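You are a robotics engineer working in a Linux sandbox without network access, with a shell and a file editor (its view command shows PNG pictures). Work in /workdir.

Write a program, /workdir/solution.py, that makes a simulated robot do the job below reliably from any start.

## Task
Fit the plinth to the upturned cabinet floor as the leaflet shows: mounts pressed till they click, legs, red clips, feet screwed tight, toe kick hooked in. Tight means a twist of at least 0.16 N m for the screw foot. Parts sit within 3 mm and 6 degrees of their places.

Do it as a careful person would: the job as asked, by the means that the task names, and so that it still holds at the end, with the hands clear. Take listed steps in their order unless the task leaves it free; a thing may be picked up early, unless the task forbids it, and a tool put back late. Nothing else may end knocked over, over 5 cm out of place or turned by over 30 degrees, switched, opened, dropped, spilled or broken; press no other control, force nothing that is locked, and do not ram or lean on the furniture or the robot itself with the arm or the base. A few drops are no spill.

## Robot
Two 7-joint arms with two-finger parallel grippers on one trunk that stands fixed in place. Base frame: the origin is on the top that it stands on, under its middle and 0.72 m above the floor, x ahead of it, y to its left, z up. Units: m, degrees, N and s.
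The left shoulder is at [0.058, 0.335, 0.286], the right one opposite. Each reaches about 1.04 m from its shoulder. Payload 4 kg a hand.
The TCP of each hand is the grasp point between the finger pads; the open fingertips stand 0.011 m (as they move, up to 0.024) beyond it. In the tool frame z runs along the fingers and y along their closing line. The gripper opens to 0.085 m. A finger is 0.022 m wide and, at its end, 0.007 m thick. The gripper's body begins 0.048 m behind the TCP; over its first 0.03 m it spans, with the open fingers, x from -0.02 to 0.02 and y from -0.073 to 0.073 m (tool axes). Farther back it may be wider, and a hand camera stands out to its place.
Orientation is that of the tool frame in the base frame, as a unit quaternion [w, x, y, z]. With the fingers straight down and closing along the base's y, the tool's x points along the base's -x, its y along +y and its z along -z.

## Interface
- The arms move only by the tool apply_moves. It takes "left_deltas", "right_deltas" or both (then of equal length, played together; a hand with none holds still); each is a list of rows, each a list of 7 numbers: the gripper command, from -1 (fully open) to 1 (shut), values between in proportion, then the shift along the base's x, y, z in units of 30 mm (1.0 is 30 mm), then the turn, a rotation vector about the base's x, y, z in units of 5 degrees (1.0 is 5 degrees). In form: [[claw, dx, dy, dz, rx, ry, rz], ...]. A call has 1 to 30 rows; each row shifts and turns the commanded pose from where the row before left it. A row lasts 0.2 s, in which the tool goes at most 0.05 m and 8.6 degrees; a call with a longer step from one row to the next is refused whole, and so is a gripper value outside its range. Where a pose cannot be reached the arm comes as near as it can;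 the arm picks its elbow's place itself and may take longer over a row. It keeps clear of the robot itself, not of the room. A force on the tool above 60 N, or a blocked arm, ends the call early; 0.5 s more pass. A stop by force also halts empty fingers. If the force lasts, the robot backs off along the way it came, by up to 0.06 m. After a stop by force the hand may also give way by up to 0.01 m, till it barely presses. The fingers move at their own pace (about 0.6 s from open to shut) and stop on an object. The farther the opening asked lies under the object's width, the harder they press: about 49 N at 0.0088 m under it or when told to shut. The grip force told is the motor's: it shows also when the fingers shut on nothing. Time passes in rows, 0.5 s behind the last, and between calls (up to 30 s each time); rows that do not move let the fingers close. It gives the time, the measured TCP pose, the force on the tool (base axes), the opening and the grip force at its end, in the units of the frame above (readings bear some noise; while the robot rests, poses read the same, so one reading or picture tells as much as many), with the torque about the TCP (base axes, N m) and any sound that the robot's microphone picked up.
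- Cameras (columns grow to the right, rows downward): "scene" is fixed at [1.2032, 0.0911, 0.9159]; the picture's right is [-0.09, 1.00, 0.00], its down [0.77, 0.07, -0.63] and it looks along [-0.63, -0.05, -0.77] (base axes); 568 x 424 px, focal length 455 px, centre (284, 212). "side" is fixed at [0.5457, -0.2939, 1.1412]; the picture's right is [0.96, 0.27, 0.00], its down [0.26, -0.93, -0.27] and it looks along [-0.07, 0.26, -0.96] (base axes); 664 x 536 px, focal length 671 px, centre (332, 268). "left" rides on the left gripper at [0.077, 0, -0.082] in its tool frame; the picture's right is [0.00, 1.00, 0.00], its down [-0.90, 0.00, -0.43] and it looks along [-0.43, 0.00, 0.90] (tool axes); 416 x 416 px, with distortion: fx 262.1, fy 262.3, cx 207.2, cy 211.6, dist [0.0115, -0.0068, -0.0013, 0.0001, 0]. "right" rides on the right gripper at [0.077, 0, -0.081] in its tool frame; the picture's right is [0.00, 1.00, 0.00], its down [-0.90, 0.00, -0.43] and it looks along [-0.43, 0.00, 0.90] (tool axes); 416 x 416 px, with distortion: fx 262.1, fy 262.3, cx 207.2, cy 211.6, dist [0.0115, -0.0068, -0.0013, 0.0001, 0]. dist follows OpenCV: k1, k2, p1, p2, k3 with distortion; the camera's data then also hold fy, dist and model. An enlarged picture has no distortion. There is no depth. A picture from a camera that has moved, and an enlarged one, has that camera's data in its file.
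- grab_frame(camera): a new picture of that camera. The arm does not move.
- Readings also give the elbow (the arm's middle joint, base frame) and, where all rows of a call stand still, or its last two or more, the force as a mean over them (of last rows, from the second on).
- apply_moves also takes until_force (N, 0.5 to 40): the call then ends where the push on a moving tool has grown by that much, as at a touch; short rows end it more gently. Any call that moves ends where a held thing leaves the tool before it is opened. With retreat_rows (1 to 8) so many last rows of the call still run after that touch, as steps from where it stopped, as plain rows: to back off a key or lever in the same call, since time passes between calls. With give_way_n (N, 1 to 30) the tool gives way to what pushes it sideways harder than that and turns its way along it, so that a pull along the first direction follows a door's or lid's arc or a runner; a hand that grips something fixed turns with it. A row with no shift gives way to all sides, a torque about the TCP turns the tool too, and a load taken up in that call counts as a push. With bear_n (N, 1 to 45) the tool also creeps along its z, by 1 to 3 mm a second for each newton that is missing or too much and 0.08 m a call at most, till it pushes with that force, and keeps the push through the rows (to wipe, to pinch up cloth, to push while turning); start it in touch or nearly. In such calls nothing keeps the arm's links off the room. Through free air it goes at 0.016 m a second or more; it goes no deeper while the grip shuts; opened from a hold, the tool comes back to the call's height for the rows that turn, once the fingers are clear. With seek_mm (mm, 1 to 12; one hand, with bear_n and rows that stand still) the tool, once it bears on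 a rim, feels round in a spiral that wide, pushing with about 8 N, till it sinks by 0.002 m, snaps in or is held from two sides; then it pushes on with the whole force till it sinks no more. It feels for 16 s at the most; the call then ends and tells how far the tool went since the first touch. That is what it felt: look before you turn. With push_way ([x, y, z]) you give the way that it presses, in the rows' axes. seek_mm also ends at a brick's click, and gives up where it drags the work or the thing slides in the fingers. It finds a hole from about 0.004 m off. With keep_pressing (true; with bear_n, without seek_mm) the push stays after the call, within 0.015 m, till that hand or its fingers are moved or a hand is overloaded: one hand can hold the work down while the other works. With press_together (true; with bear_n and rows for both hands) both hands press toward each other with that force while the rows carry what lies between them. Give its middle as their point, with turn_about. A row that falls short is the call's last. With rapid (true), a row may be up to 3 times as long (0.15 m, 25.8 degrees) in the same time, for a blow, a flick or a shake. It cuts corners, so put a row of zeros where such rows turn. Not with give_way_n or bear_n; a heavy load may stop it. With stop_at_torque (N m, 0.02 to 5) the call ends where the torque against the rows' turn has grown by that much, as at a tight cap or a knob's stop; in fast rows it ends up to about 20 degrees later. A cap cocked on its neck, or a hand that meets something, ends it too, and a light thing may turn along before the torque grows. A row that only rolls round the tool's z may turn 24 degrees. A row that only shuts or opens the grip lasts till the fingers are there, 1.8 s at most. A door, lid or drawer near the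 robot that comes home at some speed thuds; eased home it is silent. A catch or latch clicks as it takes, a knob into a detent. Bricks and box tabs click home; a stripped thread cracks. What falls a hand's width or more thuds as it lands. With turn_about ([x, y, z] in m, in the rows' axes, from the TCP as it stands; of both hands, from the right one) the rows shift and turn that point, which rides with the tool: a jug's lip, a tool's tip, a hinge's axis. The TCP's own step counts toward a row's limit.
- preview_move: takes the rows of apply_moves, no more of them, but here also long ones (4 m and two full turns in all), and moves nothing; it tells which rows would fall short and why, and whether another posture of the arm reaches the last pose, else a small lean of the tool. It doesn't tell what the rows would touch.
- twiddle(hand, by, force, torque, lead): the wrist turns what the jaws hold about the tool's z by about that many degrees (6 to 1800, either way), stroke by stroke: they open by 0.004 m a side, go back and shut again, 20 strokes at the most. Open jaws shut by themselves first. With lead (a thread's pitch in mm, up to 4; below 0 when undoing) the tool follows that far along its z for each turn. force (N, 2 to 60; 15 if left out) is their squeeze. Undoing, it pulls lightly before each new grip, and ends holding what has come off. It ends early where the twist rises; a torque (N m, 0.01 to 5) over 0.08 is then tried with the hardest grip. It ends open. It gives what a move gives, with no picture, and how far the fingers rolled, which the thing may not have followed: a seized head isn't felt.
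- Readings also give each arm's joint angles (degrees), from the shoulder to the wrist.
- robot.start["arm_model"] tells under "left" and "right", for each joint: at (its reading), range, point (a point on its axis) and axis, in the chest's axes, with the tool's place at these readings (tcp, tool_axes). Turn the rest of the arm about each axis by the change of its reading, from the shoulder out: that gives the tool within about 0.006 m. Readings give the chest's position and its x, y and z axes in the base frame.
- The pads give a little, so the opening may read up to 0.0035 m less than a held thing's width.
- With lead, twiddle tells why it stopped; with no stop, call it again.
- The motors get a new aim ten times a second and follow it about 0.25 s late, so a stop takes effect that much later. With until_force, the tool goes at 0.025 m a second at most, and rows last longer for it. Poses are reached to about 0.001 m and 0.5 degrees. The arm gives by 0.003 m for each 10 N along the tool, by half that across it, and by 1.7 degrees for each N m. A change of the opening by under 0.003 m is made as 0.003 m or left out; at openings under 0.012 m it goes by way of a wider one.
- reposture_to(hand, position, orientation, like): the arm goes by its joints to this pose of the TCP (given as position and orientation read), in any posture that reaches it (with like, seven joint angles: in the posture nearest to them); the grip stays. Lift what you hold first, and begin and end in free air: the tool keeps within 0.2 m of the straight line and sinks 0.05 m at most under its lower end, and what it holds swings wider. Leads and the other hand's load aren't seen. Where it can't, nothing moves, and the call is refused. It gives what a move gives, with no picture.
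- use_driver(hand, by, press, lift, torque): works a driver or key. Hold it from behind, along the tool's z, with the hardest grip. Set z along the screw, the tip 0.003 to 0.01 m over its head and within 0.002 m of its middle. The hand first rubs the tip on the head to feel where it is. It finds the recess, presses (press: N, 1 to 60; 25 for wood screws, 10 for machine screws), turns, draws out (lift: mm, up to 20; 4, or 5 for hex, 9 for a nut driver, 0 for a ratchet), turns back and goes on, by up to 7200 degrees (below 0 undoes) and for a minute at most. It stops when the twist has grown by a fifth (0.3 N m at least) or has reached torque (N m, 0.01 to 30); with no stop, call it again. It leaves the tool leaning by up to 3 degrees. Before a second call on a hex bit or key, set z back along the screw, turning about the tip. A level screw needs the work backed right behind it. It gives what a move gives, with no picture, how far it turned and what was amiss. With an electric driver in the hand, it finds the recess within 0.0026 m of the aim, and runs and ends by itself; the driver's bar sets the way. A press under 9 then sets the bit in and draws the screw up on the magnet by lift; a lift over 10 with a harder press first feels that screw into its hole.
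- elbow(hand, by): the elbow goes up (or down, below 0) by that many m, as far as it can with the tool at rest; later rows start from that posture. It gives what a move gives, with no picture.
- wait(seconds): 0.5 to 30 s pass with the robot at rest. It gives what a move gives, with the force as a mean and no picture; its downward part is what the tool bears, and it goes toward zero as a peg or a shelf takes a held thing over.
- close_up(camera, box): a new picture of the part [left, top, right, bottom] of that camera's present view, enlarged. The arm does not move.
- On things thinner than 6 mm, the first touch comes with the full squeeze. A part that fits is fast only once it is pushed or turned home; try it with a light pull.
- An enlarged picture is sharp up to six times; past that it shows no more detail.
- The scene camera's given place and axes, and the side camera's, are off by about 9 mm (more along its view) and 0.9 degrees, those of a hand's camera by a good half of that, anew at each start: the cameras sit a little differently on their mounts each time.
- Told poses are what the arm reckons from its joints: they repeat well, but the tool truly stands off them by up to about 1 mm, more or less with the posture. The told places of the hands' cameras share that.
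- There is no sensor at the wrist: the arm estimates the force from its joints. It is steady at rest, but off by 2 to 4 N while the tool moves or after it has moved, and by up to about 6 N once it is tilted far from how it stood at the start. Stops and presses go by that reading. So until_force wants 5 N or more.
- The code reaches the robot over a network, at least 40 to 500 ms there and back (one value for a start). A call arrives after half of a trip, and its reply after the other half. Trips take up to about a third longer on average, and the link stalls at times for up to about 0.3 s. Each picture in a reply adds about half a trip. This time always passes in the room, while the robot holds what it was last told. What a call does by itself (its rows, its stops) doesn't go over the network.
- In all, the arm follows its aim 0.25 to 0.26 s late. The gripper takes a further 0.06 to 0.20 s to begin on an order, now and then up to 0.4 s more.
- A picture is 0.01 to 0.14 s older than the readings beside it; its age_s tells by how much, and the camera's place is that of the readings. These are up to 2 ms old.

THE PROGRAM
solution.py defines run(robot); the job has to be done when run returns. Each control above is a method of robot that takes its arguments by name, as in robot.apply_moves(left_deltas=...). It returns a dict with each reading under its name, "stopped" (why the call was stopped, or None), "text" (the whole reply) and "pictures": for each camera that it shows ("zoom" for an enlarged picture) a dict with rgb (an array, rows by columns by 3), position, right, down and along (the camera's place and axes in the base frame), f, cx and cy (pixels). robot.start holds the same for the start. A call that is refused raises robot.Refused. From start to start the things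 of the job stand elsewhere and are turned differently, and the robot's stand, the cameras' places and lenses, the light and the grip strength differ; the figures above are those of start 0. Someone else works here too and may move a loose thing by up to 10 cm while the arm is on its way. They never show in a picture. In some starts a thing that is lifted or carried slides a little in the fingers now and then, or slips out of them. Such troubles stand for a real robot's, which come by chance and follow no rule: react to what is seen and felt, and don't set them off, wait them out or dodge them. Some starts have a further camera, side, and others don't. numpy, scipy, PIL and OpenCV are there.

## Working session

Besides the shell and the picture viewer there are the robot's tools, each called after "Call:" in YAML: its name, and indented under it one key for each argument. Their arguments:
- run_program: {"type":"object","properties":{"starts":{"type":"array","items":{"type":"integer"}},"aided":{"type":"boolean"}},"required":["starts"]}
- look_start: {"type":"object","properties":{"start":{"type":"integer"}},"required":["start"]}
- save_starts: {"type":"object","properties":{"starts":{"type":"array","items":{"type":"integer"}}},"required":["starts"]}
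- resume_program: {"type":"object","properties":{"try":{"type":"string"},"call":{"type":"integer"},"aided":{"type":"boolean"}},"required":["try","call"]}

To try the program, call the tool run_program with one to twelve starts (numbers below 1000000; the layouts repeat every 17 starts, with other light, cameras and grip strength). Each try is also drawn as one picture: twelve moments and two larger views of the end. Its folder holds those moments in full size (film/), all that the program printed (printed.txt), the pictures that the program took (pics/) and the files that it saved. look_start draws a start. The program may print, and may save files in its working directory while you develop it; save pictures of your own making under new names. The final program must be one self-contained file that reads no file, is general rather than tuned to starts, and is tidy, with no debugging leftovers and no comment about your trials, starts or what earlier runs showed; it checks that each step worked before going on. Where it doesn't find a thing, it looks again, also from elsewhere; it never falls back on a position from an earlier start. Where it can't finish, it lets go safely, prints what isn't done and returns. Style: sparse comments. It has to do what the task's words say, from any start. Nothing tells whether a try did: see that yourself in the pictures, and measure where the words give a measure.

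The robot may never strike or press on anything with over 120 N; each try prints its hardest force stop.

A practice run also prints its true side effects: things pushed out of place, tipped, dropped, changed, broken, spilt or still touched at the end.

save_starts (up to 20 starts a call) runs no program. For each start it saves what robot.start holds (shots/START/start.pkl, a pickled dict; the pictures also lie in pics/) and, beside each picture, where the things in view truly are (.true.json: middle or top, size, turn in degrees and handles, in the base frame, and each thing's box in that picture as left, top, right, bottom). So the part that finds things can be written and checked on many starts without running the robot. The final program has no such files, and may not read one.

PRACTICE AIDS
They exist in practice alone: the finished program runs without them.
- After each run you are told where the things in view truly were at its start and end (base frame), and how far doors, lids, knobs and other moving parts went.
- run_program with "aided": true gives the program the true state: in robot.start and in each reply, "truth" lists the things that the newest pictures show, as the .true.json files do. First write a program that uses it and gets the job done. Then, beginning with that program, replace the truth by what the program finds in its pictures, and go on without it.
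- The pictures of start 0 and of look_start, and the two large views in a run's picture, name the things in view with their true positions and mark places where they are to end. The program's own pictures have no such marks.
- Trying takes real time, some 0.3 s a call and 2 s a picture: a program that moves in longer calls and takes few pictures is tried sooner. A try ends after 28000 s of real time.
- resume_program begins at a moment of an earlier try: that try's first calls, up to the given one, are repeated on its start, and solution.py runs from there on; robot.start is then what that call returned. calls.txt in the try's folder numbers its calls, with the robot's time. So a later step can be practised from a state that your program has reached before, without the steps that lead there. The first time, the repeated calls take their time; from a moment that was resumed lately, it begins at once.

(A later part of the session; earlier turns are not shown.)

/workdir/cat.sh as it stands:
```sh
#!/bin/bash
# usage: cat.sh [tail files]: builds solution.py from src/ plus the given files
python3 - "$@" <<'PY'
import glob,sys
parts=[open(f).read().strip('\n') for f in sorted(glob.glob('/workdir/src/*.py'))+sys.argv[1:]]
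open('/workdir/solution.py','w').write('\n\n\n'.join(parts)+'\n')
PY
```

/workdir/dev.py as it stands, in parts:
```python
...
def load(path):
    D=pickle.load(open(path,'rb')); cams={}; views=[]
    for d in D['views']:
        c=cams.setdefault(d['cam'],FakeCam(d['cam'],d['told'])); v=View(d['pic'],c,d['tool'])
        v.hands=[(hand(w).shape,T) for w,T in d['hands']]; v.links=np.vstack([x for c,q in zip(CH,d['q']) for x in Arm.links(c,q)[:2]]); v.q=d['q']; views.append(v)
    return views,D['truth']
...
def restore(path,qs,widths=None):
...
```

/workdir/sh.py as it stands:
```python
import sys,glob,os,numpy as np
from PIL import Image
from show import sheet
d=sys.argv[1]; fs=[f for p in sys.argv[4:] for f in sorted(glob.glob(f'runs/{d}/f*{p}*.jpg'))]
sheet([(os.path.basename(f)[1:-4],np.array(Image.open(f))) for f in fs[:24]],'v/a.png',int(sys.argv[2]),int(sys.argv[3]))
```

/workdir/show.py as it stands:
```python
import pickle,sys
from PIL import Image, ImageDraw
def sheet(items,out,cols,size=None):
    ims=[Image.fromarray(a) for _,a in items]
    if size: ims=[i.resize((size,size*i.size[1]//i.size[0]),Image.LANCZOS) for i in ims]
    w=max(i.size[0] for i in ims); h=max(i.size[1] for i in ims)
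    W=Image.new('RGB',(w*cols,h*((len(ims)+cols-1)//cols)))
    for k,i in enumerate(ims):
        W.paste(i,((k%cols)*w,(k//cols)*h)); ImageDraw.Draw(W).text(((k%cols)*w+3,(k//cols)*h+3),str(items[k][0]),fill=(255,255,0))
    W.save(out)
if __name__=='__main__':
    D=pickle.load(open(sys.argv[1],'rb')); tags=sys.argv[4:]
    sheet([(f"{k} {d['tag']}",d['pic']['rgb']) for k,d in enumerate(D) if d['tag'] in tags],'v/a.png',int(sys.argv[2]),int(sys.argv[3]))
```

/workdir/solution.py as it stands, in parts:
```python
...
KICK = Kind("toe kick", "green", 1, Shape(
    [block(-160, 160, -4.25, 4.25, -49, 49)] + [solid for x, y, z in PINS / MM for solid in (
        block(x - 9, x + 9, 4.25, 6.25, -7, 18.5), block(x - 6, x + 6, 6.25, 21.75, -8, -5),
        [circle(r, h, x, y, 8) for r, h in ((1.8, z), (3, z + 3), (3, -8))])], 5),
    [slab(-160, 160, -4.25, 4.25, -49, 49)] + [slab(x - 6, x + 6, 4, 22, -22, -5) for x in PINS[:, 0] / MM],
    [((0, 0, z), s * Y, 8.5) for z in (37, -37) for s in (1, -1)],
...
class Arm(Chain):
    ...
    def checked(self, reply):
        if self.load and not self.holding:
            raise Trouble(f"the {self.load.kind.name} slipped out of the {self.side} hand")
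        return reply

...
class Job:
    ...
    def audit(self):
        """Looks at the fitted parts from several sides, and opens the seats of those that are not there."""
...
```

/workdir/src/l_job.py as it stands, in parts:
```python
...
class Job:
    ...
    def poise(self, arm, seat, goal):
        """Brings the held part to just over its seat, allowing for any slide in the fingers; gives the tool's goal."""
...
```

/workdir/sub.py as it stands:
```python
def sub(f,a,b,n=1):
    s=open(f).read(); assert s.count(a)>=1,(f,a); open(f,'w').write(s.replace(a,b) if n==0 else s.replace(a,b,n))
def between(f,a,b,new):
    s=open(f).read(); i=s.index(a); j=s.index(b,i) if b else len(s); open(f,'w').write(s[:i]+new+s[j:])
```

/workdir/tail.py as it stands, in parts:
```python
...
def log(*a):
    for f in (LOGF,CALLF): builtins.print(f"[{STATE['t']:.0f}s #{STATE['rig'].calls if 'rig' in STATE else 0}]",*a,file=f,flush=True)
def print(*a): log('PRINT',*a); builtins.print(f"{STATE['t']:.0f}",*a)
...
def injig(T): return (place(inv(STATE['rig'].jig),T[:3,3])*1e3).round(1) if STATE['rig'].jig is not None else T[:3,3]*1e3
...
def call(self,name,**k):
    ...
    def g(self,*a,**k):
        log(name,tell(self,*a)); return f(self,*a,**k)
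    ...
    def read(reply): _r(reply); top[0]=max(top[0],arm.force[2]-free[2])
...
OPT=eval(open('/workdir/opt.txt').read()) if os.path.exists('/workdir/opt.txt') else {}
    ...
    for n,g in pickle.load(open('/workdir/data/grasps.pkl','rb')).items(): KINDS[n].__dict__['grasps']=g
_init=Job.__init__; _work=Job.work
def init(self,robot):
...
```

```bash
cd /workdir && python3 - <<'E'
from sub import *
sub('tail.py',"_init=Job.__init__;","""DROP={'n':-1,'plan':None,'now':None}
def drop(arm,stage):
    if arm.load and DROP['now']==stage:
        DROP['now']=None; log('INJECT drop',arm.load.kind.name,'stage',stage,injig(arm.load.T))
        for c in (max(-1,1-2*(arm.held+.012)/.085),1): r=arm.rig.call('apply_moves',**{arm.side+'_deltas':[[c,0,0,0,0,0,0]]})
        arm.checked(r)
if OPT.get('drop'):
    _take=Job.take; _swing=Arm.swing; _aim2=Job.aim; _lower=Job.lower
    def take(self,part,arm,*a):
        if DROP['plan'] is None:
            DROP['rng']=g=np.random.default_rng(int(abs(self.rig.jig[0,3])*1e9)); DROP['plan']={int(k):int(g.choice([0,1,1,1,2,2])) for k in g.choice(14+OPT['drop'],OPT['drop'],replace=False)}
            DROP['kick']=g.random()<OPT.get('kick',0); log('PLAN',DROP['plan'],DROP['kick'])
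        _take(self,part,arm,*a); DROP['n']+=1; DROP['now']=DROP['plan'].get(DROP['n']) if part.kind is not KICK else None
        if part.kind is KICK and DROP['kick']: DROP['kick']=False; DROP['now']=int(DROP['rng'].choice([0,1,1,2]))
        drop(arm,0)
    def swing(self,start,goal):
        if self.load and DROP['now']==1:
            _swing(self,start,start+DROP['rng'].uniform(.3,.9)*(goal-start)); drop(self,1)
        return _swing(self,start,goal)
    def aim2(self,arm,*a): drop(arm,2); return _aim2(self,arm,*a)
    Job.take,Arm.swing,Job.aim=take,swing,aim2
_init=Job.__init__;""")
E
echo "{'drop':3,'kick':.6}" > opt.txt; ./cat.sh tail.py; python3 -c "import ast;ast.parse(open('solution.py').read())"
```

```text
(no output)
```

Call:
run_program:
  starts: [68,69,71,76,77,80,82,83]
  aided: true

```text
start 68: the program ran to its end; ended at 2499 s after 1123 calls; force stops 0; side effects: none; picture: runs/022_start68/film.png
truly, at the start (base frame, m): square plinth leg middle [0.569, 0.216, 0.056], turned 45.0 degrees; square plinth leg middle [0.736, 0.465, 0.013], turned 59.0 degrees; square plinth leg middle [0.826, 0.198, 0.056], turned 126.0 degrees; square plinth leg middle [0.653, 0.126, 0.056], turned 151.0 degrees; toe kick clip middle [0.834, 0.321, 0.008], turned -22.0 degrees; toe kick clip middle [0.754, 0.386, 0.016], turned 130.0 degrees; toe kick middle [0.383, 0.105, 0.063], turned 45.0 degrees; leg mount middle [0.18, -0.298, 0.032], turned 133.0 degrees; leg mount middle [0.235, -0.38, 0.023], turned -154.0 degrees; leg mount middle [0.247, -0.255, 0.034], turned 45.0 degrees; leg mount middle [0.113, -0.116, 0.023], turned 169.0 degrees; screw foot middle [0.107, -0.231, 0.028], turned 160.0 degrees; screw foot middle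 [0.214, -0.098, 0.028], turned 173.0 degrees; screw foot middle [0.73, 0.209, 0.028], turned 102.0 degrees; screw foot middle [0.832, 0.101, 0.014], turned -74.0 degrees; plinth leaflet middle [0.265, 0.266, 0.133], turned 44.0 degrees
truly, at the end (base frame, m): square plinth leg middle [0.535, 0.116, 0.079], turned 45.0 degrees; square plinth leg middle [0.371, -0.046, 0.079], turned -45.0 degrees; square plinth leg middle [0.449, -0.124, 0.079], turned 44.0 degrees; square plinth leg middle [0.612, 0.038, 0.079], turned 134.0 degrees; toe kick clip middle [0.456, -0.131, 0.064], turned 43.0 degrees; toe kick clip middle [0.619, 0.03, 0.064], turned 44.0 degrees; toe kick middle [0.559, -0.072, 0.081], turned 44.0 degrees; leg mount middle [0.612, 0.038, 0.038], turned -135.0 degrees; leg mount middle [0.535, 0.116, 0.038], turned -135.0 degrees; leg mount middle [0.449, -0.124, 0.038], turned 45.0 degrees; leg mount middle [0.371, -0.045, 0.038], turned -136.0 degrees; screw foot middle [0.535, 0.116, 0.121], turned -135.0 degrees; screw foot middle [0.371, -0.046, 0.121], turned -180.0 degrees; screw foot middle [0.612, 0.038, 0.121], turned 104.0 degrees; screw foot middle [0.449, -0.124, 0.121], turned -18.0 degrees
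339 Trying again: the mount slipped out of the right hand.
704 Trying again: the left hand missed the clip.
778 Trying again: the clip slipped out of the left hand.
860 Trying again: the clip slipped out of the left hand.
988 Trying again: the left hand missed the clip.
1598 Trying again: the left hand missed the foot.
1680 Trying again: the left hand missed the foot.
2347 Trying again: the toe kick slipped out of the left hand.

start 69: the program ran to its end; ended at 2809 s after 1732 calls; force stops 0; side effects: none; picture: runs/022_start69/film.png
truly, at the start (base frame, m): square plinth leg middle [0.569, 0.216, 0.056], turned 45.0 degrees; square plinth leg middle [0.831, 0.21, 0.056], turned -26.0 degrees; square plinth leg middle [0.754, 0.426, 0.013], turned 132.0 degrees; square plinth leg middle [0.651, 0.401, 0.056], turned -65.0 degrees; toe kick clip middle [0.759, 0.031, 0.015], turned -54.0 degrees; toe kick clip middle [0.548, 0.285, 0.022], turned 21.0 degrees; toe kick middle [0.353, 0.125, 0.049], turned -134.0 degrees; leg mount middle [0.143, -0.069, 0.019], turned 117.0 degrees; leg mount middle [0.409, -0.192, 0.03], turned 152.0 degrees; leg mount middle [0.175, -0.279, 0.032], turned 131.0 degrees; leg mount middle [0.318, -0.184, 0.034], turned 45.0 degrees; screw foot middle [0.182, -0.003, 0.014], turned -56.0 degrees; screw foot middle [0.184, -0.184, 0.028], turned -130.0 degrees; screw foot middle [0.679, 0.245, 0.028], turned -58.0 degrees; screw foot middle [0.689, 0.088, 0.028], turned 118.0 degrees; plinth leaflet middle [0.207, 0.233, 0.133], turned 47.0 degrees
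truly, at the end (base frame, m): square plinth leg middle [0.612, 0.038, 0.079], turned 45.0 degrees; square plinth leg middle [0.371, -0.045, 0.079], turned 46.0 degrees; square plinth leg middle [0.449, -0.123, 0.079], turned 135.0 degrees; square plinth leg middle [0.535, 0.117, 0.079], turned -134.0 degrees; toe kick clip middle [0.456, -0.131, 0.064], turned 44.0 degrees; toe kick clip middle [0.619, 0.031, 0.064], turned 44.0 degrees; toe kick middle [0.35, 0.136, 0.019], turned -136.0 degrees; leg mount middle [0.535, 0.117, 0.038], turned -135.0 degrees; leg mount middle [0.371, -0.045, 0.038], turned -135.0 degrees; leg mount middle [0.612, 0.038, 0.038], turned -135.0 degrees; leg mount middle [0.449, -0.123, 0.038], turned 45.0 degrees; screw foot middle [0.535, 0.117, 0.121], turned -26.0 degrees; screw foot middle [0.449, -0.123, 0.121], turned -29.0 degrees; screw foot middle [0.612, 0.038, 0.121], turned -15.0 degrees; screw foot middle [0.371, -0.045, 0.121], turned -148.0 degrees
213 Trying again: the left hand missed the mount.
380 Trying again: the leg slipped out of the left hand.
493 Trying again: the leg slipped out of the left hand.
1645 Trying again: the foot slipped out of the right hand.
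1993 Trying again: the toe kick slipped out of the right hand.
2040 Trying again: no way to take a toe kick.
2072 Trying again: no way to take a toe kick.
2110 Trying again: no way to take a toe kick.
2152 Trying again: no way to take a toe kick.
2187 Trying again: no way to take a toe kick.
2224 Trying again: no way to take a toe kick.
2267 Trying again: no way to take a toe kick.
2302 Trying again: no way to take a toe kick.
2344 Trying again: no way to take a toe kick.
2379 Trying again: no way to take a toe kick.
2421 Trying again: no way to take a toe kick.
2456 Trying again: no way to take a toe kick.
2498 Trying again: no way to take a toe kick.
2532 Trying again: no way to take a toe kick.
2575 Trying again: no way to take a toe kick.
2610 Trying again: no way to take a toe kick.
2648 Trying again: no way to take a toe kick.
2692 Trying again: no way to take a toe kick.
2726 Trying again: no way to take a toe kick.
2769 Trying again: no way to take a toe kick.
2803 Stopped: no way to take a toe kick. Not done: toe kick.

start 71: the program ran to its end; ended at 2034 s after 894 calls; force stops 0; side effects: none; picture: runs/022_start71/film.png
truly, at the start (base frame, m): square plinth leg middle [0.569, 0.216, 0.056], turned 45.0 degrees; square plinth leg middle [0.631, 0.365, 0.056], turned 130.0 degrees; square plinth leg middle [0.531, 0.355, 0.013], turned -113.0 degrees; square plinth leg middle [0.668, 0.397, 0.056], turned -98.0 degrees; toe kick clip middle [0.768, 0.038, 0.016], turned -12.0 degrees; toe kick clip middle [0.757, 0.157, 0.022], turned 104.0 degrees; toe kick middle [0.383, 0.105, 0.063], turned 45.0 degrees; leg mount middle [0.114, -0.251, 0.024], turned 52.0 degrees; leg mount middle [0.074, -0.157, 0.023], turned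 118.0 degrees; leg mount middle [0.188, -0.022, 0.016], turned -142.0 degrees; leg mount middle [0.175, -0.292, 0.032], turned -59.0 degrees; screw foot middle [0.267, -0.111, 0.028], turned -165.0 degrees; screw foot middle [0.174, -0.429, 0.014], turned 19.0 degrees; screw foot middle [0.7, 0.219, 0.028], turned 45.0 degrees; screw foot middle [0.812, 0.231, 0.028], turned 138.0 degrees; plinth leaflet middle [0.272, 0.265, 0.133], turned 53.0 degrees
truly, at the end (base frame, m): square plinth leg middle [0.535, 0.117, 0.079], turned 45.0 degrees; square plinth leg middle [0.449, -0.123, 0.079], turned 44.0 degrees; square plinth leg middle [0.371, -0.045, 0.079], turned -44.0 degrees; square plinth leg middle [0.612, 0.039, 0.079], turned -136.0 degrees; toe kick clip middle [0.456, -0.131, 0.064], turned 44.0 degrees; toe kick clip middle [0.619, 0.031, 0.064], turned 44.0 degrees; toe kick middle [0.558, -0.07, 0.081], turned 45.0 degrees; leg mount middle [0.449, -0.123, 0.038], turned 45.0 degrees; leg mount middle [0.612, 0.038, 0.038], turned -135.0 degrees; leg mount middle [0.371, -0.045, 0.038], turned -135.0 degrees; leg mount middle [0.535, 0.117, 0.038], turned 44.0 degrees; screw foot middle [0.371, -0.045, 0.121], turned -134.0 degrees; screw foot middle [0.449, -0.123, 0.121], turned 37.0 degrees; screw foot middle [0.612, 0.039, 0.121], turned 58.0 degrees; screw foot middle [0.535, 0.117, 0.121], turned 151.0 degrees
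158 Trying again: the mount slipped out of the left hand.
496 Trying again: the leg slipped out of the left hand.
665 Trying again: the leg slipped out of the left hand.
783 Trying again: the clip slipped out of the left hand.

start 76: the program ran to its end; ended at 1938 s after 860 calls; force stops 0; side effects: none; picture: runs/022_start76/film.png
truly, at the start (base frame, m): square plinth leg middle [0.45, 0.255, 0.056], turned 90.0 degrees; square plinth leg middle [0.333, 0.344, 0.042], turned -165.0 degrees; square plinth leg middle [0.395, 0.341, 0.056], turned -137.0 degrees; square plinth leg middle [0.494, 0.275, 0.056], turned -147.0 degrees; toe kick clip middle [0.689, 0.269, 0.022], turned -89.0 degrees; toe kick clip middle [0.649, 0.437, 0.022], turned 6.0 degrees; toe kick middle [0.396, 0.045, 0.063], turned 90.0 degrees; leg mount middle [0.351, -0.248, 0.023], turned -157.0 degrees; leg mount middle [0.64, -0.205, 0.034], turned 90.0 degrees; leg mount middle [0.495, -0.381, 0.032], turned -166.0 degrees; leg mount middle [0.634, -0.405, 0.024], turned -123.0 degrees; screw foot middle [0.395, -0.365, 0.028], turned -111.0 degrees; screw foot middle [0.464, -0.183, 0.028], turned 110.0 degrees; screw foot middle [0.576, 0.328, 0.028], turned -163.0 degrees; screw foot middle [0.654, 0.354, 0.028], turned 32.0 degrees; upturned cabinet floor middle [0.56, 0.045, 0.023], turned 90.0 degrees
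truly, at the end (base frame, m): square plinth leg middle [0.496, 0.161, 0.079], turned 91.0 degrees; square plinth leg middle [0.605, -0.07, 0.079], turned 179.0 degrees; square plinth leg middle [0.495, -0.069, 0.079], turned -89.0 degrees; square plinth leg middle [0.606, 0.16, 0.079], turned 179.0 degrees; toe kick clip middle [0.615, -0.07, 0.064], turned 89.0 degrees; toe kick clip middle [0.616, 0.16, 0.064], turned 88.0 degrees; toe kick middle [0.646, 0.044, 0.081], turned 90.0 degrees; leg mount middle [0.606, 0.16, 0.038], turned -90.0 degrees; leg mount middle [0.495, -0.069, 0.038], turned 90.0 degrees; leg mount middle [0.496, 0.161, 0.038], turned -90.0 degrees; leg mount middle [0.605, -0.07, 0.038], turned -90.0 degrees; screw foot middle [0.605, -0.07, 0.121], turned -16.0 degrees; screw foot middle [0.495, -0.069, 0.121], turned 164.0 degrees; screw foot middle [0.606, 0.16, 0.121], turned -61.0 degrees; screw foot middle [0.496, 0.161, 0.121], turned 151.0 degrees; orange t-shirt middle [0.233, -0.478, 0.044], its own corners (two of the hem, then the upper outer ends) [[0.327, -0.47, 0.003], [0.223, -0.496, 0.002], [0.314, -0.349, 0.012], [0.302, -0.537, 0.001]], the middle of its top edge [0.123, -0.446, 0.005], 12% lying open
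148 Trying again: the mount slipped out of the right hand.
403 Trying again: the leg slipped out of the left hand.
1474 Trying again: the foot slipped out of the right hand.
1816 Trying again: the toe kick slipped out of the right hand.

start 77: the program ran to its end; ended at 1994 s after 889 calls; force stops 0; side effects: none; picture: runs/022_start77/film.png
truly, at the start (base frame, m): square plinth leg middle [0.569, 0.216, 0.056], turned 45.0 degrees; square plinth leg middle [0.825, 0.26, 0.056], turned 31.0 degrees; square plinth leg middle [0.527, 0.392, 0.013], turned -115.0 degrees; square plinth leg middle [0.445, 0.285, 0.013], turned 78.0 degrees; toe kick clip middle [0.652, 0.167, 0.022], turned 60.0 degrees; toe kick clip middle [0.741, 0.408, 0.015], turned -61.0 degrees; toe kick middle [0.383, 0.105, 0.063], turned 45.0 degrees; leg mount middle [0.281, -0.14, 0.03], turned 44.0 degrees; leg mount middle [0.169, -0.118, 0.032], turned 117.0 degrees; leg mount middle [0.253, -0.398, 0.023], turned 71.0 degrees; leg mount middle [0.13, -0.223, 0.032], turned -12.0 degrees; screw foot middle [0.09, -0.13, 0.021], turned -135.0 degrees; screw foot middle [0.154, 0.001, 0.014], turned 177.0 degrees; screw foot middle [0.722, 0.213, 0.028], turned -100.0 degrees; screw foot middle [0.708, 0.086, 0.028], turned 138.0 degrees; plinth leaflet middle [0.22, 0.241, 0.133], turned 46.0 degrees
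truly, at the end (base frame, m): square plinth leg middle [0.612, 0.039, 0.079], turned 44.0 degrees; square plinth leg middle [0.449, -0.123, 0.079], turned -47.0 degrees; square plinth leg middle [0.535, 0.117, 0.079], turned 136.0 degrees; square plinth leg middle [0.371, -0.045, 0.079], turned -134.0 degrees; toe kick clip middle [0.619, 0.031, 0.064], turned 43.0 degrees; toe kick clip middle [0.456, -0.131, 0.064], turned 43.0 degrees; toe kick middle [0.558, -0.071, 0.081], turned 45.0 degrees; leg mount middle [0.612, 0.039, 0.038], turned 45.0 degrees; leg mount middle [0.535, 0.117, 0.038], turned -135.0 degrees; leg mount middle [0.449, -0.123, 0.038], turned 45.0 degrees; leg mount middle [0.371, -0.045, 0.038], turned 44.0 degrees; screw foot middle [0.535, 0.117, 0.121], turned 133.0 degrees; screw foot middle [0.371, -0.045, 0.121], turned -45.0 degrees; screw foot middle [0.612, 0.039, 0.121], turned -60.0 degrees; screw foot middle [0.449, -0.123, 0.121], turned -107.0 degrees
184 Trying again: the mount slipped out of the left hand.
256 Trying again: the mount slipped out of the left hand.
472 Trying again: the leg slipped out of the left hand.
799 Trying again: the clip slipped out of the left hand.

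start 80: the program ran to its end; ended at 2251 s after 971 calls; force stops 0; side effects: none; picture: runs/022_start80/film.png
truly, at the start (base frame, m): square plinth leg middle [0.45, 0.255, 0.056], turned 90.0 degrees; square plinth leg middle [0.729, 0.256, 0.042], turned -1.0 degrees; square plinth leg middle [0.65, 0.442, 0.056], turned -164.0 degrees; square plinth leg middle [0.352, 0.293, 0.042], turned -64.0 degrees; toe kick clip middle [0.531, 0.435, 0.022], turned -114.0 degrees; toe kick clip middle [0.605, 0.504, 0.008], turned -76.0 degrees; toe kick middle [0.396, 0.045, 0.063], turned 90.0 degrees; leg mount middle [0.64, -0.305, 0.034], turned 90.0 degrees; leg mount middle [0.356, -0.24, 0.023], turned -38.0 degrees; leg mount middle [0.418, -0.348, 0.032], turned -39.0 degrees; leg mount middle [0.621, -0.425, 0.016], turned 21.0 degrees; screw foot middle [0.449, -0.248, 0.028], turned -15.0 degrees; screw foot middle [0.506, -0.371, 0.028], turned 93.0 degrees; screw foot middle [0.556, 0.359, 0.028], turned -149.0 degrees; screw foot middle [0.356, 0.378, 0.021], turned 89.0 degrees; upturned cabinet floor middle [0.56, 0.045, 0.023], turned 90.0 degrees
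truly, at the end (base frame, m): square plinth leg middle [0.496, 0.161, 0.079], turned -179.0 degrees; square plinth leg middle [0.495, -0.069, 0.079], turned 1.0 degrees; square plinth leg middle [0.606, 0.16, 0.079], turned 179.0 degrees; square plinth leg middle [0.605, -0.07, 0.079], turned 90.0 degrees; toe kick clip middle [0.616, 0.16, 0.064], turned 88.0 degrees; toe kick clip middle [0.615, -0.07, 0.064], turned 90.0 degrees; toe kick middle [0.645, 0.044, 0.081], turned 90.0 degrees; leg mount middle [0.605, -0.07, 0.038], turned 90.0 degrees; leg mount middle [0.495, -0.069, 0.038], turned 90.0 degrees; leg mount middle [0.496, 0.161, 0.038], turned 90.0 degrees; leg mount middle [0.606, 0.16, 0.038], turned 90.0 degrees; screw foot middle [0.605, -0.07, 0.121], turned 16.0 degrees; screw foot middle [0.495, -0.069, 0.121], turned 166.0 degrees; screw foot middle [0.606, 0.16, 0.121], turned -107.0 degrees; screw foot middle [0.496, 0.161, 0.121], turned -53.0 degrees; orange t-shirt middle [0.233, -0.478, 0.044], its own corners (two of the hem, then the upper outer ends) [[0.327, -0.47, 0.003], [0.223, -0.496, 0.002], [0.314, -0.349, 0.012], [0.302, -0.537, 0.001]], the middle of its top edge [0.123, -0.446, 0.005], 12% lying open
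213 Trying again: the mount slipped out of the right hand.
465 Trying again: the leg slipped out of the left hand.
626 Trying again: the leg slipped out of the left hand.
1987 Trying again: the toe kick slipped out of the left hand.
2112 Trying again: the toe kick has moved.

start 82: the program ran to its end; ended at 1980 s after 864 calls; force stops 0; side effects: none; picture: runs/022_start82/film.png
truly, at the start (base frame, m): square plinth leg middle [0.605, 0.18, 0.056], turned 45.0 degrees; square plinth leg middle [0.792, 0.422, 0.013], turned 117.0 degrees; square plinth leg middle [0.837, 0.154, 0.056], turned -103.0 degrees; square plinth leg middle [0.623, 0.35, 0.042], turned -24.0 degrees; toe kick clip middle [0.581, 0.236, 0.022], turned -18.0 degrees; toe kick clip middle [0.817, 0.353, 0.008], turned 4.0 degrees; toe kick middle [0.418, 0.07, 0.063], turned 45.0 degrees; leg mount middle [0.193, -0.35, 0.023], turned 44.0 degrees; leg mount middle [0.414, -0.279, 0.034], turned 45.0 degrees; leg mount middle [0.182, -0.144, 0.032], turned 4.0 degrees; leg mount middle [0.288, -0.396, 0.03], turned 163.0 degrees; screw foot middle [0.155, -0.216, 0.028], turned 133.0 degrees; screw foot middle [0.259, -0.218, 0.028], turned 73.0 degrees; screw foot middle [0.709, 0.186, 0.028], turned -150.0 degrees; screw foot middle [0.669, 0.132, 0.028], turned -39.0 degrees; plinth leaflet middle [0.302, 0.238, 0.133], turned 58.0 degrees
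truly, at the end (base frame, m): square plinth leg middle [0.57, 0.081, 0.079], turned 46.0 degrees; square plinth leg middle [0.406, -0.081, 0.079], turned -134.0 degrees; square plinth leg middle [0.484, -0.159, 0.079], turned -135.0 degrees; square plinth leg middle [0.647, 0.003, 0.079], turned -47.0 degrees; toe kick clip middle [0.491, -0.166, 0.064], turned 43.0 degrees; toe kick clip middle [0.655, -0.005, 0.064], turned 43.0 degrees; toe kick middle [0.594, -0.108, 0.081], turned 45.0 degrees; leg mount middle [0.647, 0.003, 0.038], turned 45.0 degrees; leg mount middle [0.484, -0.159, 0.038], turned 45.0 degrees; leg mount middle [0.406, -0.081, 0.038], turned 45.0 degrees; leg mount middle [0.57, 0.081, 0.038], turned 45.0 degrees; screw foot middle [0.647, 0.003, 0.121], turned -82.0 degrees; screw foot middle [0.406, -0.081, 0.121], turned 136.0 degrees; screw foot middle [0.484, -0.159, 0.121], turned -73.0 degrees; screw foot middle [0.57, 0.081, 0.121], turned -44.0 degrees
442 Trying again: the leg slipped out of the left hand.
619 Trying again: the leg slipped out of the left hand.
1571 Trying again: the foot slipped out of the left hand.

start 83: the program ran to its end; ended at 2144 s after 987 calls; force stops 0; side effects: none; picture: runs/022_start83/film.png
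truly, at the start (base frame, m): square plinth leg middle [0.569, 0.216, 0.056], turned 45.0 degrees; square plinth leg middle [0.768, 0.119, 0.056], turned -161.0 degrees; square plinth leg middle [0.528, 0.279, 0.056], turned 130.0 degrees; square plinth leg middle [0.517, 0.334, 0.042], turned 60.0 degrees; toe kick clip middle [0.726, 0.068, 0.022], turned 104.0 degrees; toe kick clip middle [0.638, 0.173, 0.022], turned -29.0 degrees; toe kick middle [0.383, 0.105, 0.063], turned 45.0 degrees; leg mount middle [0.25, -0.359, 0.032], turned -63.0 degrees; leg mount middle [0.378, -0.244, 0.034], turned 45.0 degrees; leg mount middle [0.115, -0.087, 0.016], turned -168.0 degrees; leg mount middle [0.18, -0.017, 0.021], turned 25.0 degrees; screw foot middle [0.124, -0.229, 0.028], turned 155.0 degrees; screw foot middle [0.284, -0.152, 0.028], turned 134.0 degrees; screw foot middle [0.733, 0.192, 0.028], turned -152.0 degrees; screw foot middle [0.826, 0.281, 0.028], turned 119.0 degrees; plinth leaflet middle [0.242, 0.228, 0.133], turned 50.0 degrees
truly, at the end (base frame, m): square plinth leg middle [0.449, -0.124, 0.079], turned -135.0 degrees; square plinth leg middle [0.371, -0.046, 0.079], turned -135.0 degrees; square plinth leg middle [0.612, 0.038, 0.079], turned 134.0 degrees; square plinth leg middle [0.534, 0.116, 0.079], turned 45.0 degrees; toe kick clip middle [0.456, -0.132, 0.064], turned 45.0 degrees; toe kick clip middle [0.619, 0.031, 0.064], turned 44.0 degrees; toe kick middle [0.558, -0.072, 0.081], turned 45.0 degrees; leg mount middle [0.612, 0.038, 0.038], turned 45.0 degrees; leg mount middle [0.448, -0.124, 0.038], turned 45.0 degrees; leg mount middle [0.371, -0.045, 0.038], turned -135.0 degrees; leg mount middle [0.535, 0.116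, 0.038], turned -135.0 degrees; screw foot middle [0.449, -0.124, 0.121], turned -167.0 degrees; screw foot middle [0.371, -0.046, 0.121], turned 166.0 degrees; screw foot middle [0.534, 0.116, 0.121], turned -144.0 degrees; screw foot middle [0.612, 0.038, 0.121], turned 2.0 degrees
418 Trying again: the leg slipped out of the right hand.
699 Trying again: the right hand missed the clip.
1050 Trying again: the foot slipped out of the left hand.
1405 Trying again: the foot slipped out of the left hand.
2020 Trying again: the toe kick slipped out of the left hand.
```

```bash
cd /workdir; cp clean_020.py solution.py
for s in 68 69 71 76 77 80 82 83; do echo "--- $s"; grep -h "INJECT\|NOTE\|update cpu\|audit\|clearing\|NO STOP\|inspect.*NONE\|confirm.*NONE" runs/022_start$s/log.txt | grep -v "gone \[\] new \[\]$\|microphone\|'heard': 'thud" | tail -n +2 | sed 's/update cpu [0-9]* //' | cut -c1-150 | head -14; done
```

```text
--- 68
[336s #218] INJECT drop mount stage 1 [-279.6   16.4   92.2]
[375s #264] missing 0 gone ['mount'] new [('mount', [-254, 2, 42], 16)]
[726s #455] missing 0 gone ['clip'] new [('clip', [508, 84, 9], 0)]
[775s #467] INJECT drop clip stage 1 [212.7 -62.  138.6]
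[812s #513] missing 0 gone ['clip'] new [('clip', [205, -66, 22], 0)]
[857s #526] INJECT drop clip stage 0 [205.7 -67.3  96.1]
[899s #574] missing 0 gone ['clip'] new [('clip', [207, -63, 22], 1)]
[1010s #645] missing 0 gone ['clip'] new [('clip', [500, 7, 8], 0)]
[2344s #1021] INJECT drop toe kick stage 1 [  1.8 153.8 141.4]
[2469s #1103]   contact -8.2 NO STOP [-0.2 -0.1]
[2475s #1108] audit 15
--- 69
[377s #300] INJECT drop leg stage 2 [114.9  40.1 142.5]
[412s #347] missing 0 gone ['leg'] new [('leg', [230, 41, 27], 90)]
[491s #382] INJECT drop leg stage 1 [170.5 -49.8 128.4]
[526s #428] missing 0 gone ['leg', 'leg'] new [('leg', [204, 4, 30], 90), ('leg', [238, 48, 27], 90)]
[1643s #733] INJECT drop foot stage 1 [-180.9  238.9  141.9]
[1685s #783] missing 0 gone ['foot'] new [('foot', [-184, 252, 14], 180)]
[1991s #855] INJECT drop toe kick stage 1 [ -4.  209.2 157.5]
[2027s #902] missing 0 gone ['toe kick'] new [('toe kick', [0, 209, 1], 93)]
[2072s #943] clearing 
[2110s #984] clearing 
[2152s #1028] clearing 
[2187s #1067] clearing 
[2224s #1108] clearing 
[2267s #1152] clearing 
--- 71
[155s #128] INJECT drop mount stage 1 [-205.    -7.8   95.1]
[186s #173] missing 0 gone ['mount'] new [('mount', [-205, -40, 37], 31)]
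[496s #354] NOTE apply_moves left stopped in row 10 (left hand): the held thing left the tool; the commanded pose is now the measured one {}
[519s #394] missing 0 gone ['leg'] new [('leg', [414, 167, 56], 0)]
[662s #455] INJECT drop leg stage 1 [225.3 200.9 125.7]
[688s #497] missing 0 gone ['leg'] new [('leg', [245, 253, 13], 90)]
[780s #534] INJECT drop clip stage 1 [293.4 -20.3 133.3]
[809s #579] missing 0 gone ['clip'] new [('clip', [294, -20, 22], 0)]
[2008s #874]   contact -8.0 NO STOP [-0.3  0.1]
[2013s #879] audit 15
--- 76
[146s #131] INJECT drop mount stage 2 [-115.2  -19.9   94.4]
[174s #175] missing 0 gone ['mount'] new [('mount', [-115, -19, 50], 1)]
[401s #313] INJECT drop leg stage 1 [228.4  54.8 170.7]
[428s #358] missing 0 gone ['leg'] new [('leg', [228, 53, 56], 0)]
[1472s #642] INJECT drop foot stage 0 [-410.   164.4   96.8]
[1506s #688] missing 0 gone ['foot'] new [('foot', [-419, 149, 31], 66)]
[1813s #762] INJECT drop toe kick stage 0 [ -1.8 154.2 112.8]
[1906s #834]   contact -7.8 NO STOP [ 0.2 -0.3]
[1911s #839] audit 15
[1923s #852]   confirm leg NONE col -0.98 out 0.91 w 0.0 moved [ 0.   0.1 -0. ] [-0.1  0.1 -0.2] err [-0.1 -0.2 -0.4] tilt 0.1/0 yaw 0.7
--- 77
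[182s #158] INJECT drop mount stage 2 [-140.    65.3   95.5]
[219s #205] missing 0 gone ['mount'] new [('mount', [-141, 66, 50], 1)]
[254s #218] INJECT drop mount stage 2 [-89.8  64.9  94.4]
[284s #262] missing 0 gone ['mount'] new [('mount', [-92, 65, 49], 0)]
[470s #371] INJECT drop leg stage 1 [135.1  93.  135.3]
[494s #413] missing 0 gone ['leg'] new [('leg', [162, 130, 38], 76)]
[799s #568] NOTE apply_moves left stopped in row 12 (left hand): the held thing left the tool; the commanded pose is now the measured one {}
[823s #608] missing 0 gone ['clip'] new [('clip', [477, 120, 12], 15)]
[1969s #869]   contact -8.1 NO STOP [-0.5 -0.2]
[1974s #874] audit 15
--- 80
[210s #160] INJECT drop mount stage 1 [-322.6  109.9   92.4]
[236s #202] missing 0 gone ['mount'] new [('mount', [-334, 109, 39], 50)]
[462s #316] INJECT drop leg stage 1 [150.4  94.2 128.5]
[487s #358] missing 0 gone ['leg'] new [('leg', [214, 167, 27], 90)]
[624s #419] INJECT drop leg stage 2 [ 90.   64.9 142.3]
[668s #466] missing 0 gone ['leg'] new [('leg', [19, -9, 45], 90)]
[1985s #789] INJECT drop toe kick stage 1 [ -8.2 143.1 199.8]
[2020s #836] missing 1 gone ['toe kick'] new []
[2082s #875] missing 0 gone [] new [('toe kick', [20, 154, 67], 1)]
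[2112s #881]   confirm toe kick NONE col 1.00 out 0.31 w 0.9 moved [ 0.8 -0.4  0.1] [ 0.7 -0.8 -0.6] err [-13.4  -8.3 -24.2] tilt 1.6/0 yaw -1.6
[2222s #951]   contact -8.3 NO STOP [-0.7 -0.9]
[2228s #956] audit 15
--- 82
[439s #317] INJECT drop leg stage 0 [355.9 -74.8 106.6]
[474s #364] missing 0 gone ['leg'] new [('leg', [385, -124, 27], 90)]
[617s #420] INJECT drop leg stage 1 [283.3 -44.8  85.7]
[648s #465] missing 0 gone ['leg'] new [('leg', [268, -36, 27], 90)]
[1568s #703] INJECT drop foot stage 1 [-319.3  114.2  124.7]
[1598s #748] missing 0 gone ['foot'] new [('foot', [-389, 138, 28], 179)]
[1956s #844]   contact -8.0 NO STOP [-0.1 -0.6]
[1960s #849] audit 15
--- 83
[415s #292] INJECT drop leg stage 2 [ 90.1  65.  142.5]
[445s #337] missing 0 gone ['leg'] new [('leg', [-6, 96, 46], 90)]
[728s #507] missing 0 gone ['clip'] new [('clip', [270, -77, 23], 0)]
[1048s #587] INJECT drop foot stage 1 [260.2  14.8 117.5]
[1080s #633] missing 0 gone ['foot'] new [('foot', [266, 65, 37], 153)]
[1402s #714] INJECT drop foot stage 2 [ 93.8  78.1 179.1]
[1430s #756] missing 0 gone ['foot'] new [('foot', [-53, 121, 39], 146)]
[1794s #854]   contact -0.4 NO STOP [-0.6  0.7]
[2018s #890] INJECT drop toe kick stage 2 [ 25.2 -93.8 189.4]
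[2051s #937] missing 0 gone ['toe kick'] new [('toe kick', [19, -94, 81], 0)]
[2115s #965]   contact -7.8 NO STOP [-0.2 -0.1]
[2120s #970] audit 15
```

```bash
cd /workdir && grep -B9 -A1 "missed the clip" runs/022_start68/mycalls.txt | grep -v "close_up\|wait" | cut -c1-200; grep -B9 -A1 "missed the clip" runs/022_start83/mycalls.txt | grep -v "close_up\|wait" | cut -c1-200; grep "seize.*clip" runs/022_start68/log.txt; ls runs/022_start68/f04[01]*.jpg runs/022_start68/f0[56]*confirm*.jpg runs/022_start68/c0[346]*.pkl | xargs -n1 basename | tr '\n' ' '
```

```text
[694s #412]    apply_moves left {} p [454.8 104.  122.9] F [-0.1  1.9  2. ] w 53.6 q [  5.  64.   2.  33.  -4.  84. -34.]  
[694s #413]   confirm clip ok col 0.91 out 0.75 w 1.0 moved [ 0.2 -0.1 -0. ] [-0.3  0.6 -0. ] err [0.3 0.1 1. ] tilt 17.4/17 yaw -0.4
[694s #413] seize left clip at [451.6 100.4  20.1] tilt 3 grasp tilt 15 width 36
[695s #414]    apply_moves left {} p [455.8 103.8 118.2] F [-0.4  1.   1. ] w 53.6 q [  6.  65.   2.  32.  -4.  84. -34.]  
[699s #415]    apply_moves left {'until_force': 10} p [452.5 100.   43.1] F [ 0.7  0.6 -0.1] w 53.6 q [  5.  69.   2.  38.  -5.  75. -34.]  
[701s #416]    apply_moves left {} p [452.4 100.1  42.9] F [0.9 0.7 0.1] w 0.0 q [  5.  68.   2.  38.  -5.  75. -34.]  
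[702s #417]    apply_moves left {} p [452.4 100.1  42.8] F [0.9 0.7 0.1] w 54.1 q [  5.  68.   2.  38.  -5.  75. -34.]  
[704s #418]    apply_moves left {} p [454.3 102.5 123.2] F [-0.9  0.4 -0.5] w 54.1 q [  5.  65.   2.  32.  -4.  85. -34.]  
[704s #418] PRINT Trying again: the left hand missed the clip.
[704s #418] rescan [451.6 100.4  20.1]
--
[977s #603]    apply_moves left {} p [455.   12.4 107.4] F [-1.2  1.4  0.4] w 85.3 q [-1. 61.  0. 44.  0. 60. -1.]  
[977s #604]   confirm clip ok col 0.87 out 0.73 w 1.0 moved [-1.2 -0.7 -0.2] [ 0.1  0.1 -0.4] err [-0.9 -0.2  0.2] tilt 0.4/0 yaw 0.1
[977s #604] seize left clip at [480.7   1.7   8.3] tilt 15 grasp tilt 15 width 57
[978s #605]    apply_moves left {} p [455.9  11.9 102.8] F [-1.   1.6  0.8] w 85.3 q [-1. 62.  0. 44.  0. 60. -1.]  
[982s #606]    apply_moves left {'until_force': 10} p [469.9  -1.3  30.1] F [-0.3  0.6  1. ] w 85.3 q [-1. 70.  1. 39.  0. 57. -1.]  
[985s #607]    apply_moves left {} p [470.7  -6.4  41.9] F [ 0.5 -0.7 10.6] w 0.0 q [-1. 69.  0. 38.  0. 57. -1.]  
[987s #608]    apply_moves left {} p [470.8  -6.3  41.1] F [-0.1  1.3  1.4] w 85.3 q [-1. 69.  0. 38. -0. 57. -1.]  
[988s #609]    apply_moves left {} p [455.9  12.8 108. ] F [-0.5  0.9  0.2] w 85.3 q [-1. 61.  1. 44.  0. 60. -1.]  
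[988s #609] PRINT Trying again: the left hand missed the clip.
[988s #609] rescan [480.7   1.7   8.3]
[689s #459]    apply_moves right {} p [185.1 -86.4 122.7] F [ 1.7 -2.5  0.7] w 53.6 q [33. 60.  1. 45. -6. 62. 23.]  
[689s #460]   confirm clip ok col 0.96 out 0.89 w 1.0 moved [ 1.2  0.3 -0. ] [-0.   0.   0.2] err [0.6 1.  0.9] tilt 0.4/0 yaw -0.2
[689s #460] seize right clip at [ 208.  -100.5   22.9] tilt 15 grasp tilt 15 width 36
[690s #461]    apply_moves right {} p [185.7 -88.2 117.4] F [ 1.2 -2.   0.8] w 53.6 q [33. 60.  1. 46. -6. 61. 22.]  
[694s #462]    apply_moves right {'until_force': 10} p [203.6 -97.9  46. ] F [-1.2 -3.1  1.2] w 53.6 q [33. 67.  0. 42. -6. 57. 22.]  
[696s #463]    apply_moves right {} p [203.6 -97.8  45.7] F [-1.2 -3.1  1.4] w 0.0 q [33. 67.  0. 42. -6. 57. 22.]  
[697s #464]    apply_moves right {} p [203.6 -97.8  45.8] F [-1.  -3.2  1.5] w 53.2 q [33. 67.  0. 42. -6. 57. 22.]  
[699s #465]    apply_moves right {} p [185.5 -86.6 123.4] F [-0.5 -2.2  3.2] w 53.2 q [34. 60.  0. 44. -6. 62. 23.]  
[699s #465] PRINT Trying again: the right hand missed the clip.
[699s #465] rescan [ 208.  -100.5   22.9]
[694s #413] seize left clip at [451.6 100.4  20.1] tilt 3 grasp tilt 15 width 36
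[756s #460] seize left clip at [507.6  84.2   8.7] tilt 14 grasp tilt 15 width 36
[845s #521] seize left clip at [204.5 -66.1  22.1] tilt 0 grasp tilt 0 width 36
[927s #579] seize left clip at [207.4 -62.7  22.3] tilt 0 grasp tilt 0 width 36
[977s #604] seize left clip at [480.7   1.7   8.3] tilt 15 grasp tilt 15 width 57
[1037s #650] seize left clip at [499.5   6.8   8.5] tilt 15 grasp tilt 15 width 57
c0304.pkl c0317.pkl c0327.pkl c0340.pkl c0350.pkl c0365.pkl c0376.pkl c0394.pkl c0407.pkl c0456.pkl c0466.pkl c0470.pkl c0646.pkl c0656.pkl c0671.pkl c0681.pkl c0695.pkl f0401_48inspect0.jpg f0406_49confirm0.jpg f0413_50confirm0.jpg f0521_53confirm0.jpg f0579_55confirm0.jpg f0589_58confirm0.jpg f0598_60confirm0.jpg f0604_61confirm0.jpg f0650_62confirm0.jpg f0661_65confirm0.jpg f0670_67confirm0.jpg f0675_68confirm0.jpg f0684_71confirm0.jpg f0694_73confirm0.jpg 
```

```bash
cd /workdir && python3 sh.py 022_start68 3 416 0604_ 0650_ 0413_ && cat > t28.py <<'E'
from dev import *
job=restore('runs/022_start68/c0470.pkl',[[10,30,0,80,0,70,0],[-36,12,-2,73,0,95,-32]]) if 0 else None
f=sorted(glob.glob('runs/022_start68/c*.pkl')); print([x[-8:-4] for x in f])
E
python3 t28.py
```

```text
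['0117', '0127', '0147', '0157', '0178', '0188', '0205', '0217', '0221', '0265', '0276', '0294', '0304', '0317', '0327', '0340', '0350', '0365', '0376', '0394', '0407', '0456', '0466', '0470', '0514', '0529', '0575', '0585', '0599', '0646', '0656', '0671', '0681', '0695', '0711', '0723', '0737', '0753', '0818', '0879', '0889', '0901', '0911', '0925', '0942', '0955', '0966', '0979', '0994', '1010', '1020', '1024', '1069', '1081', '1108']
```

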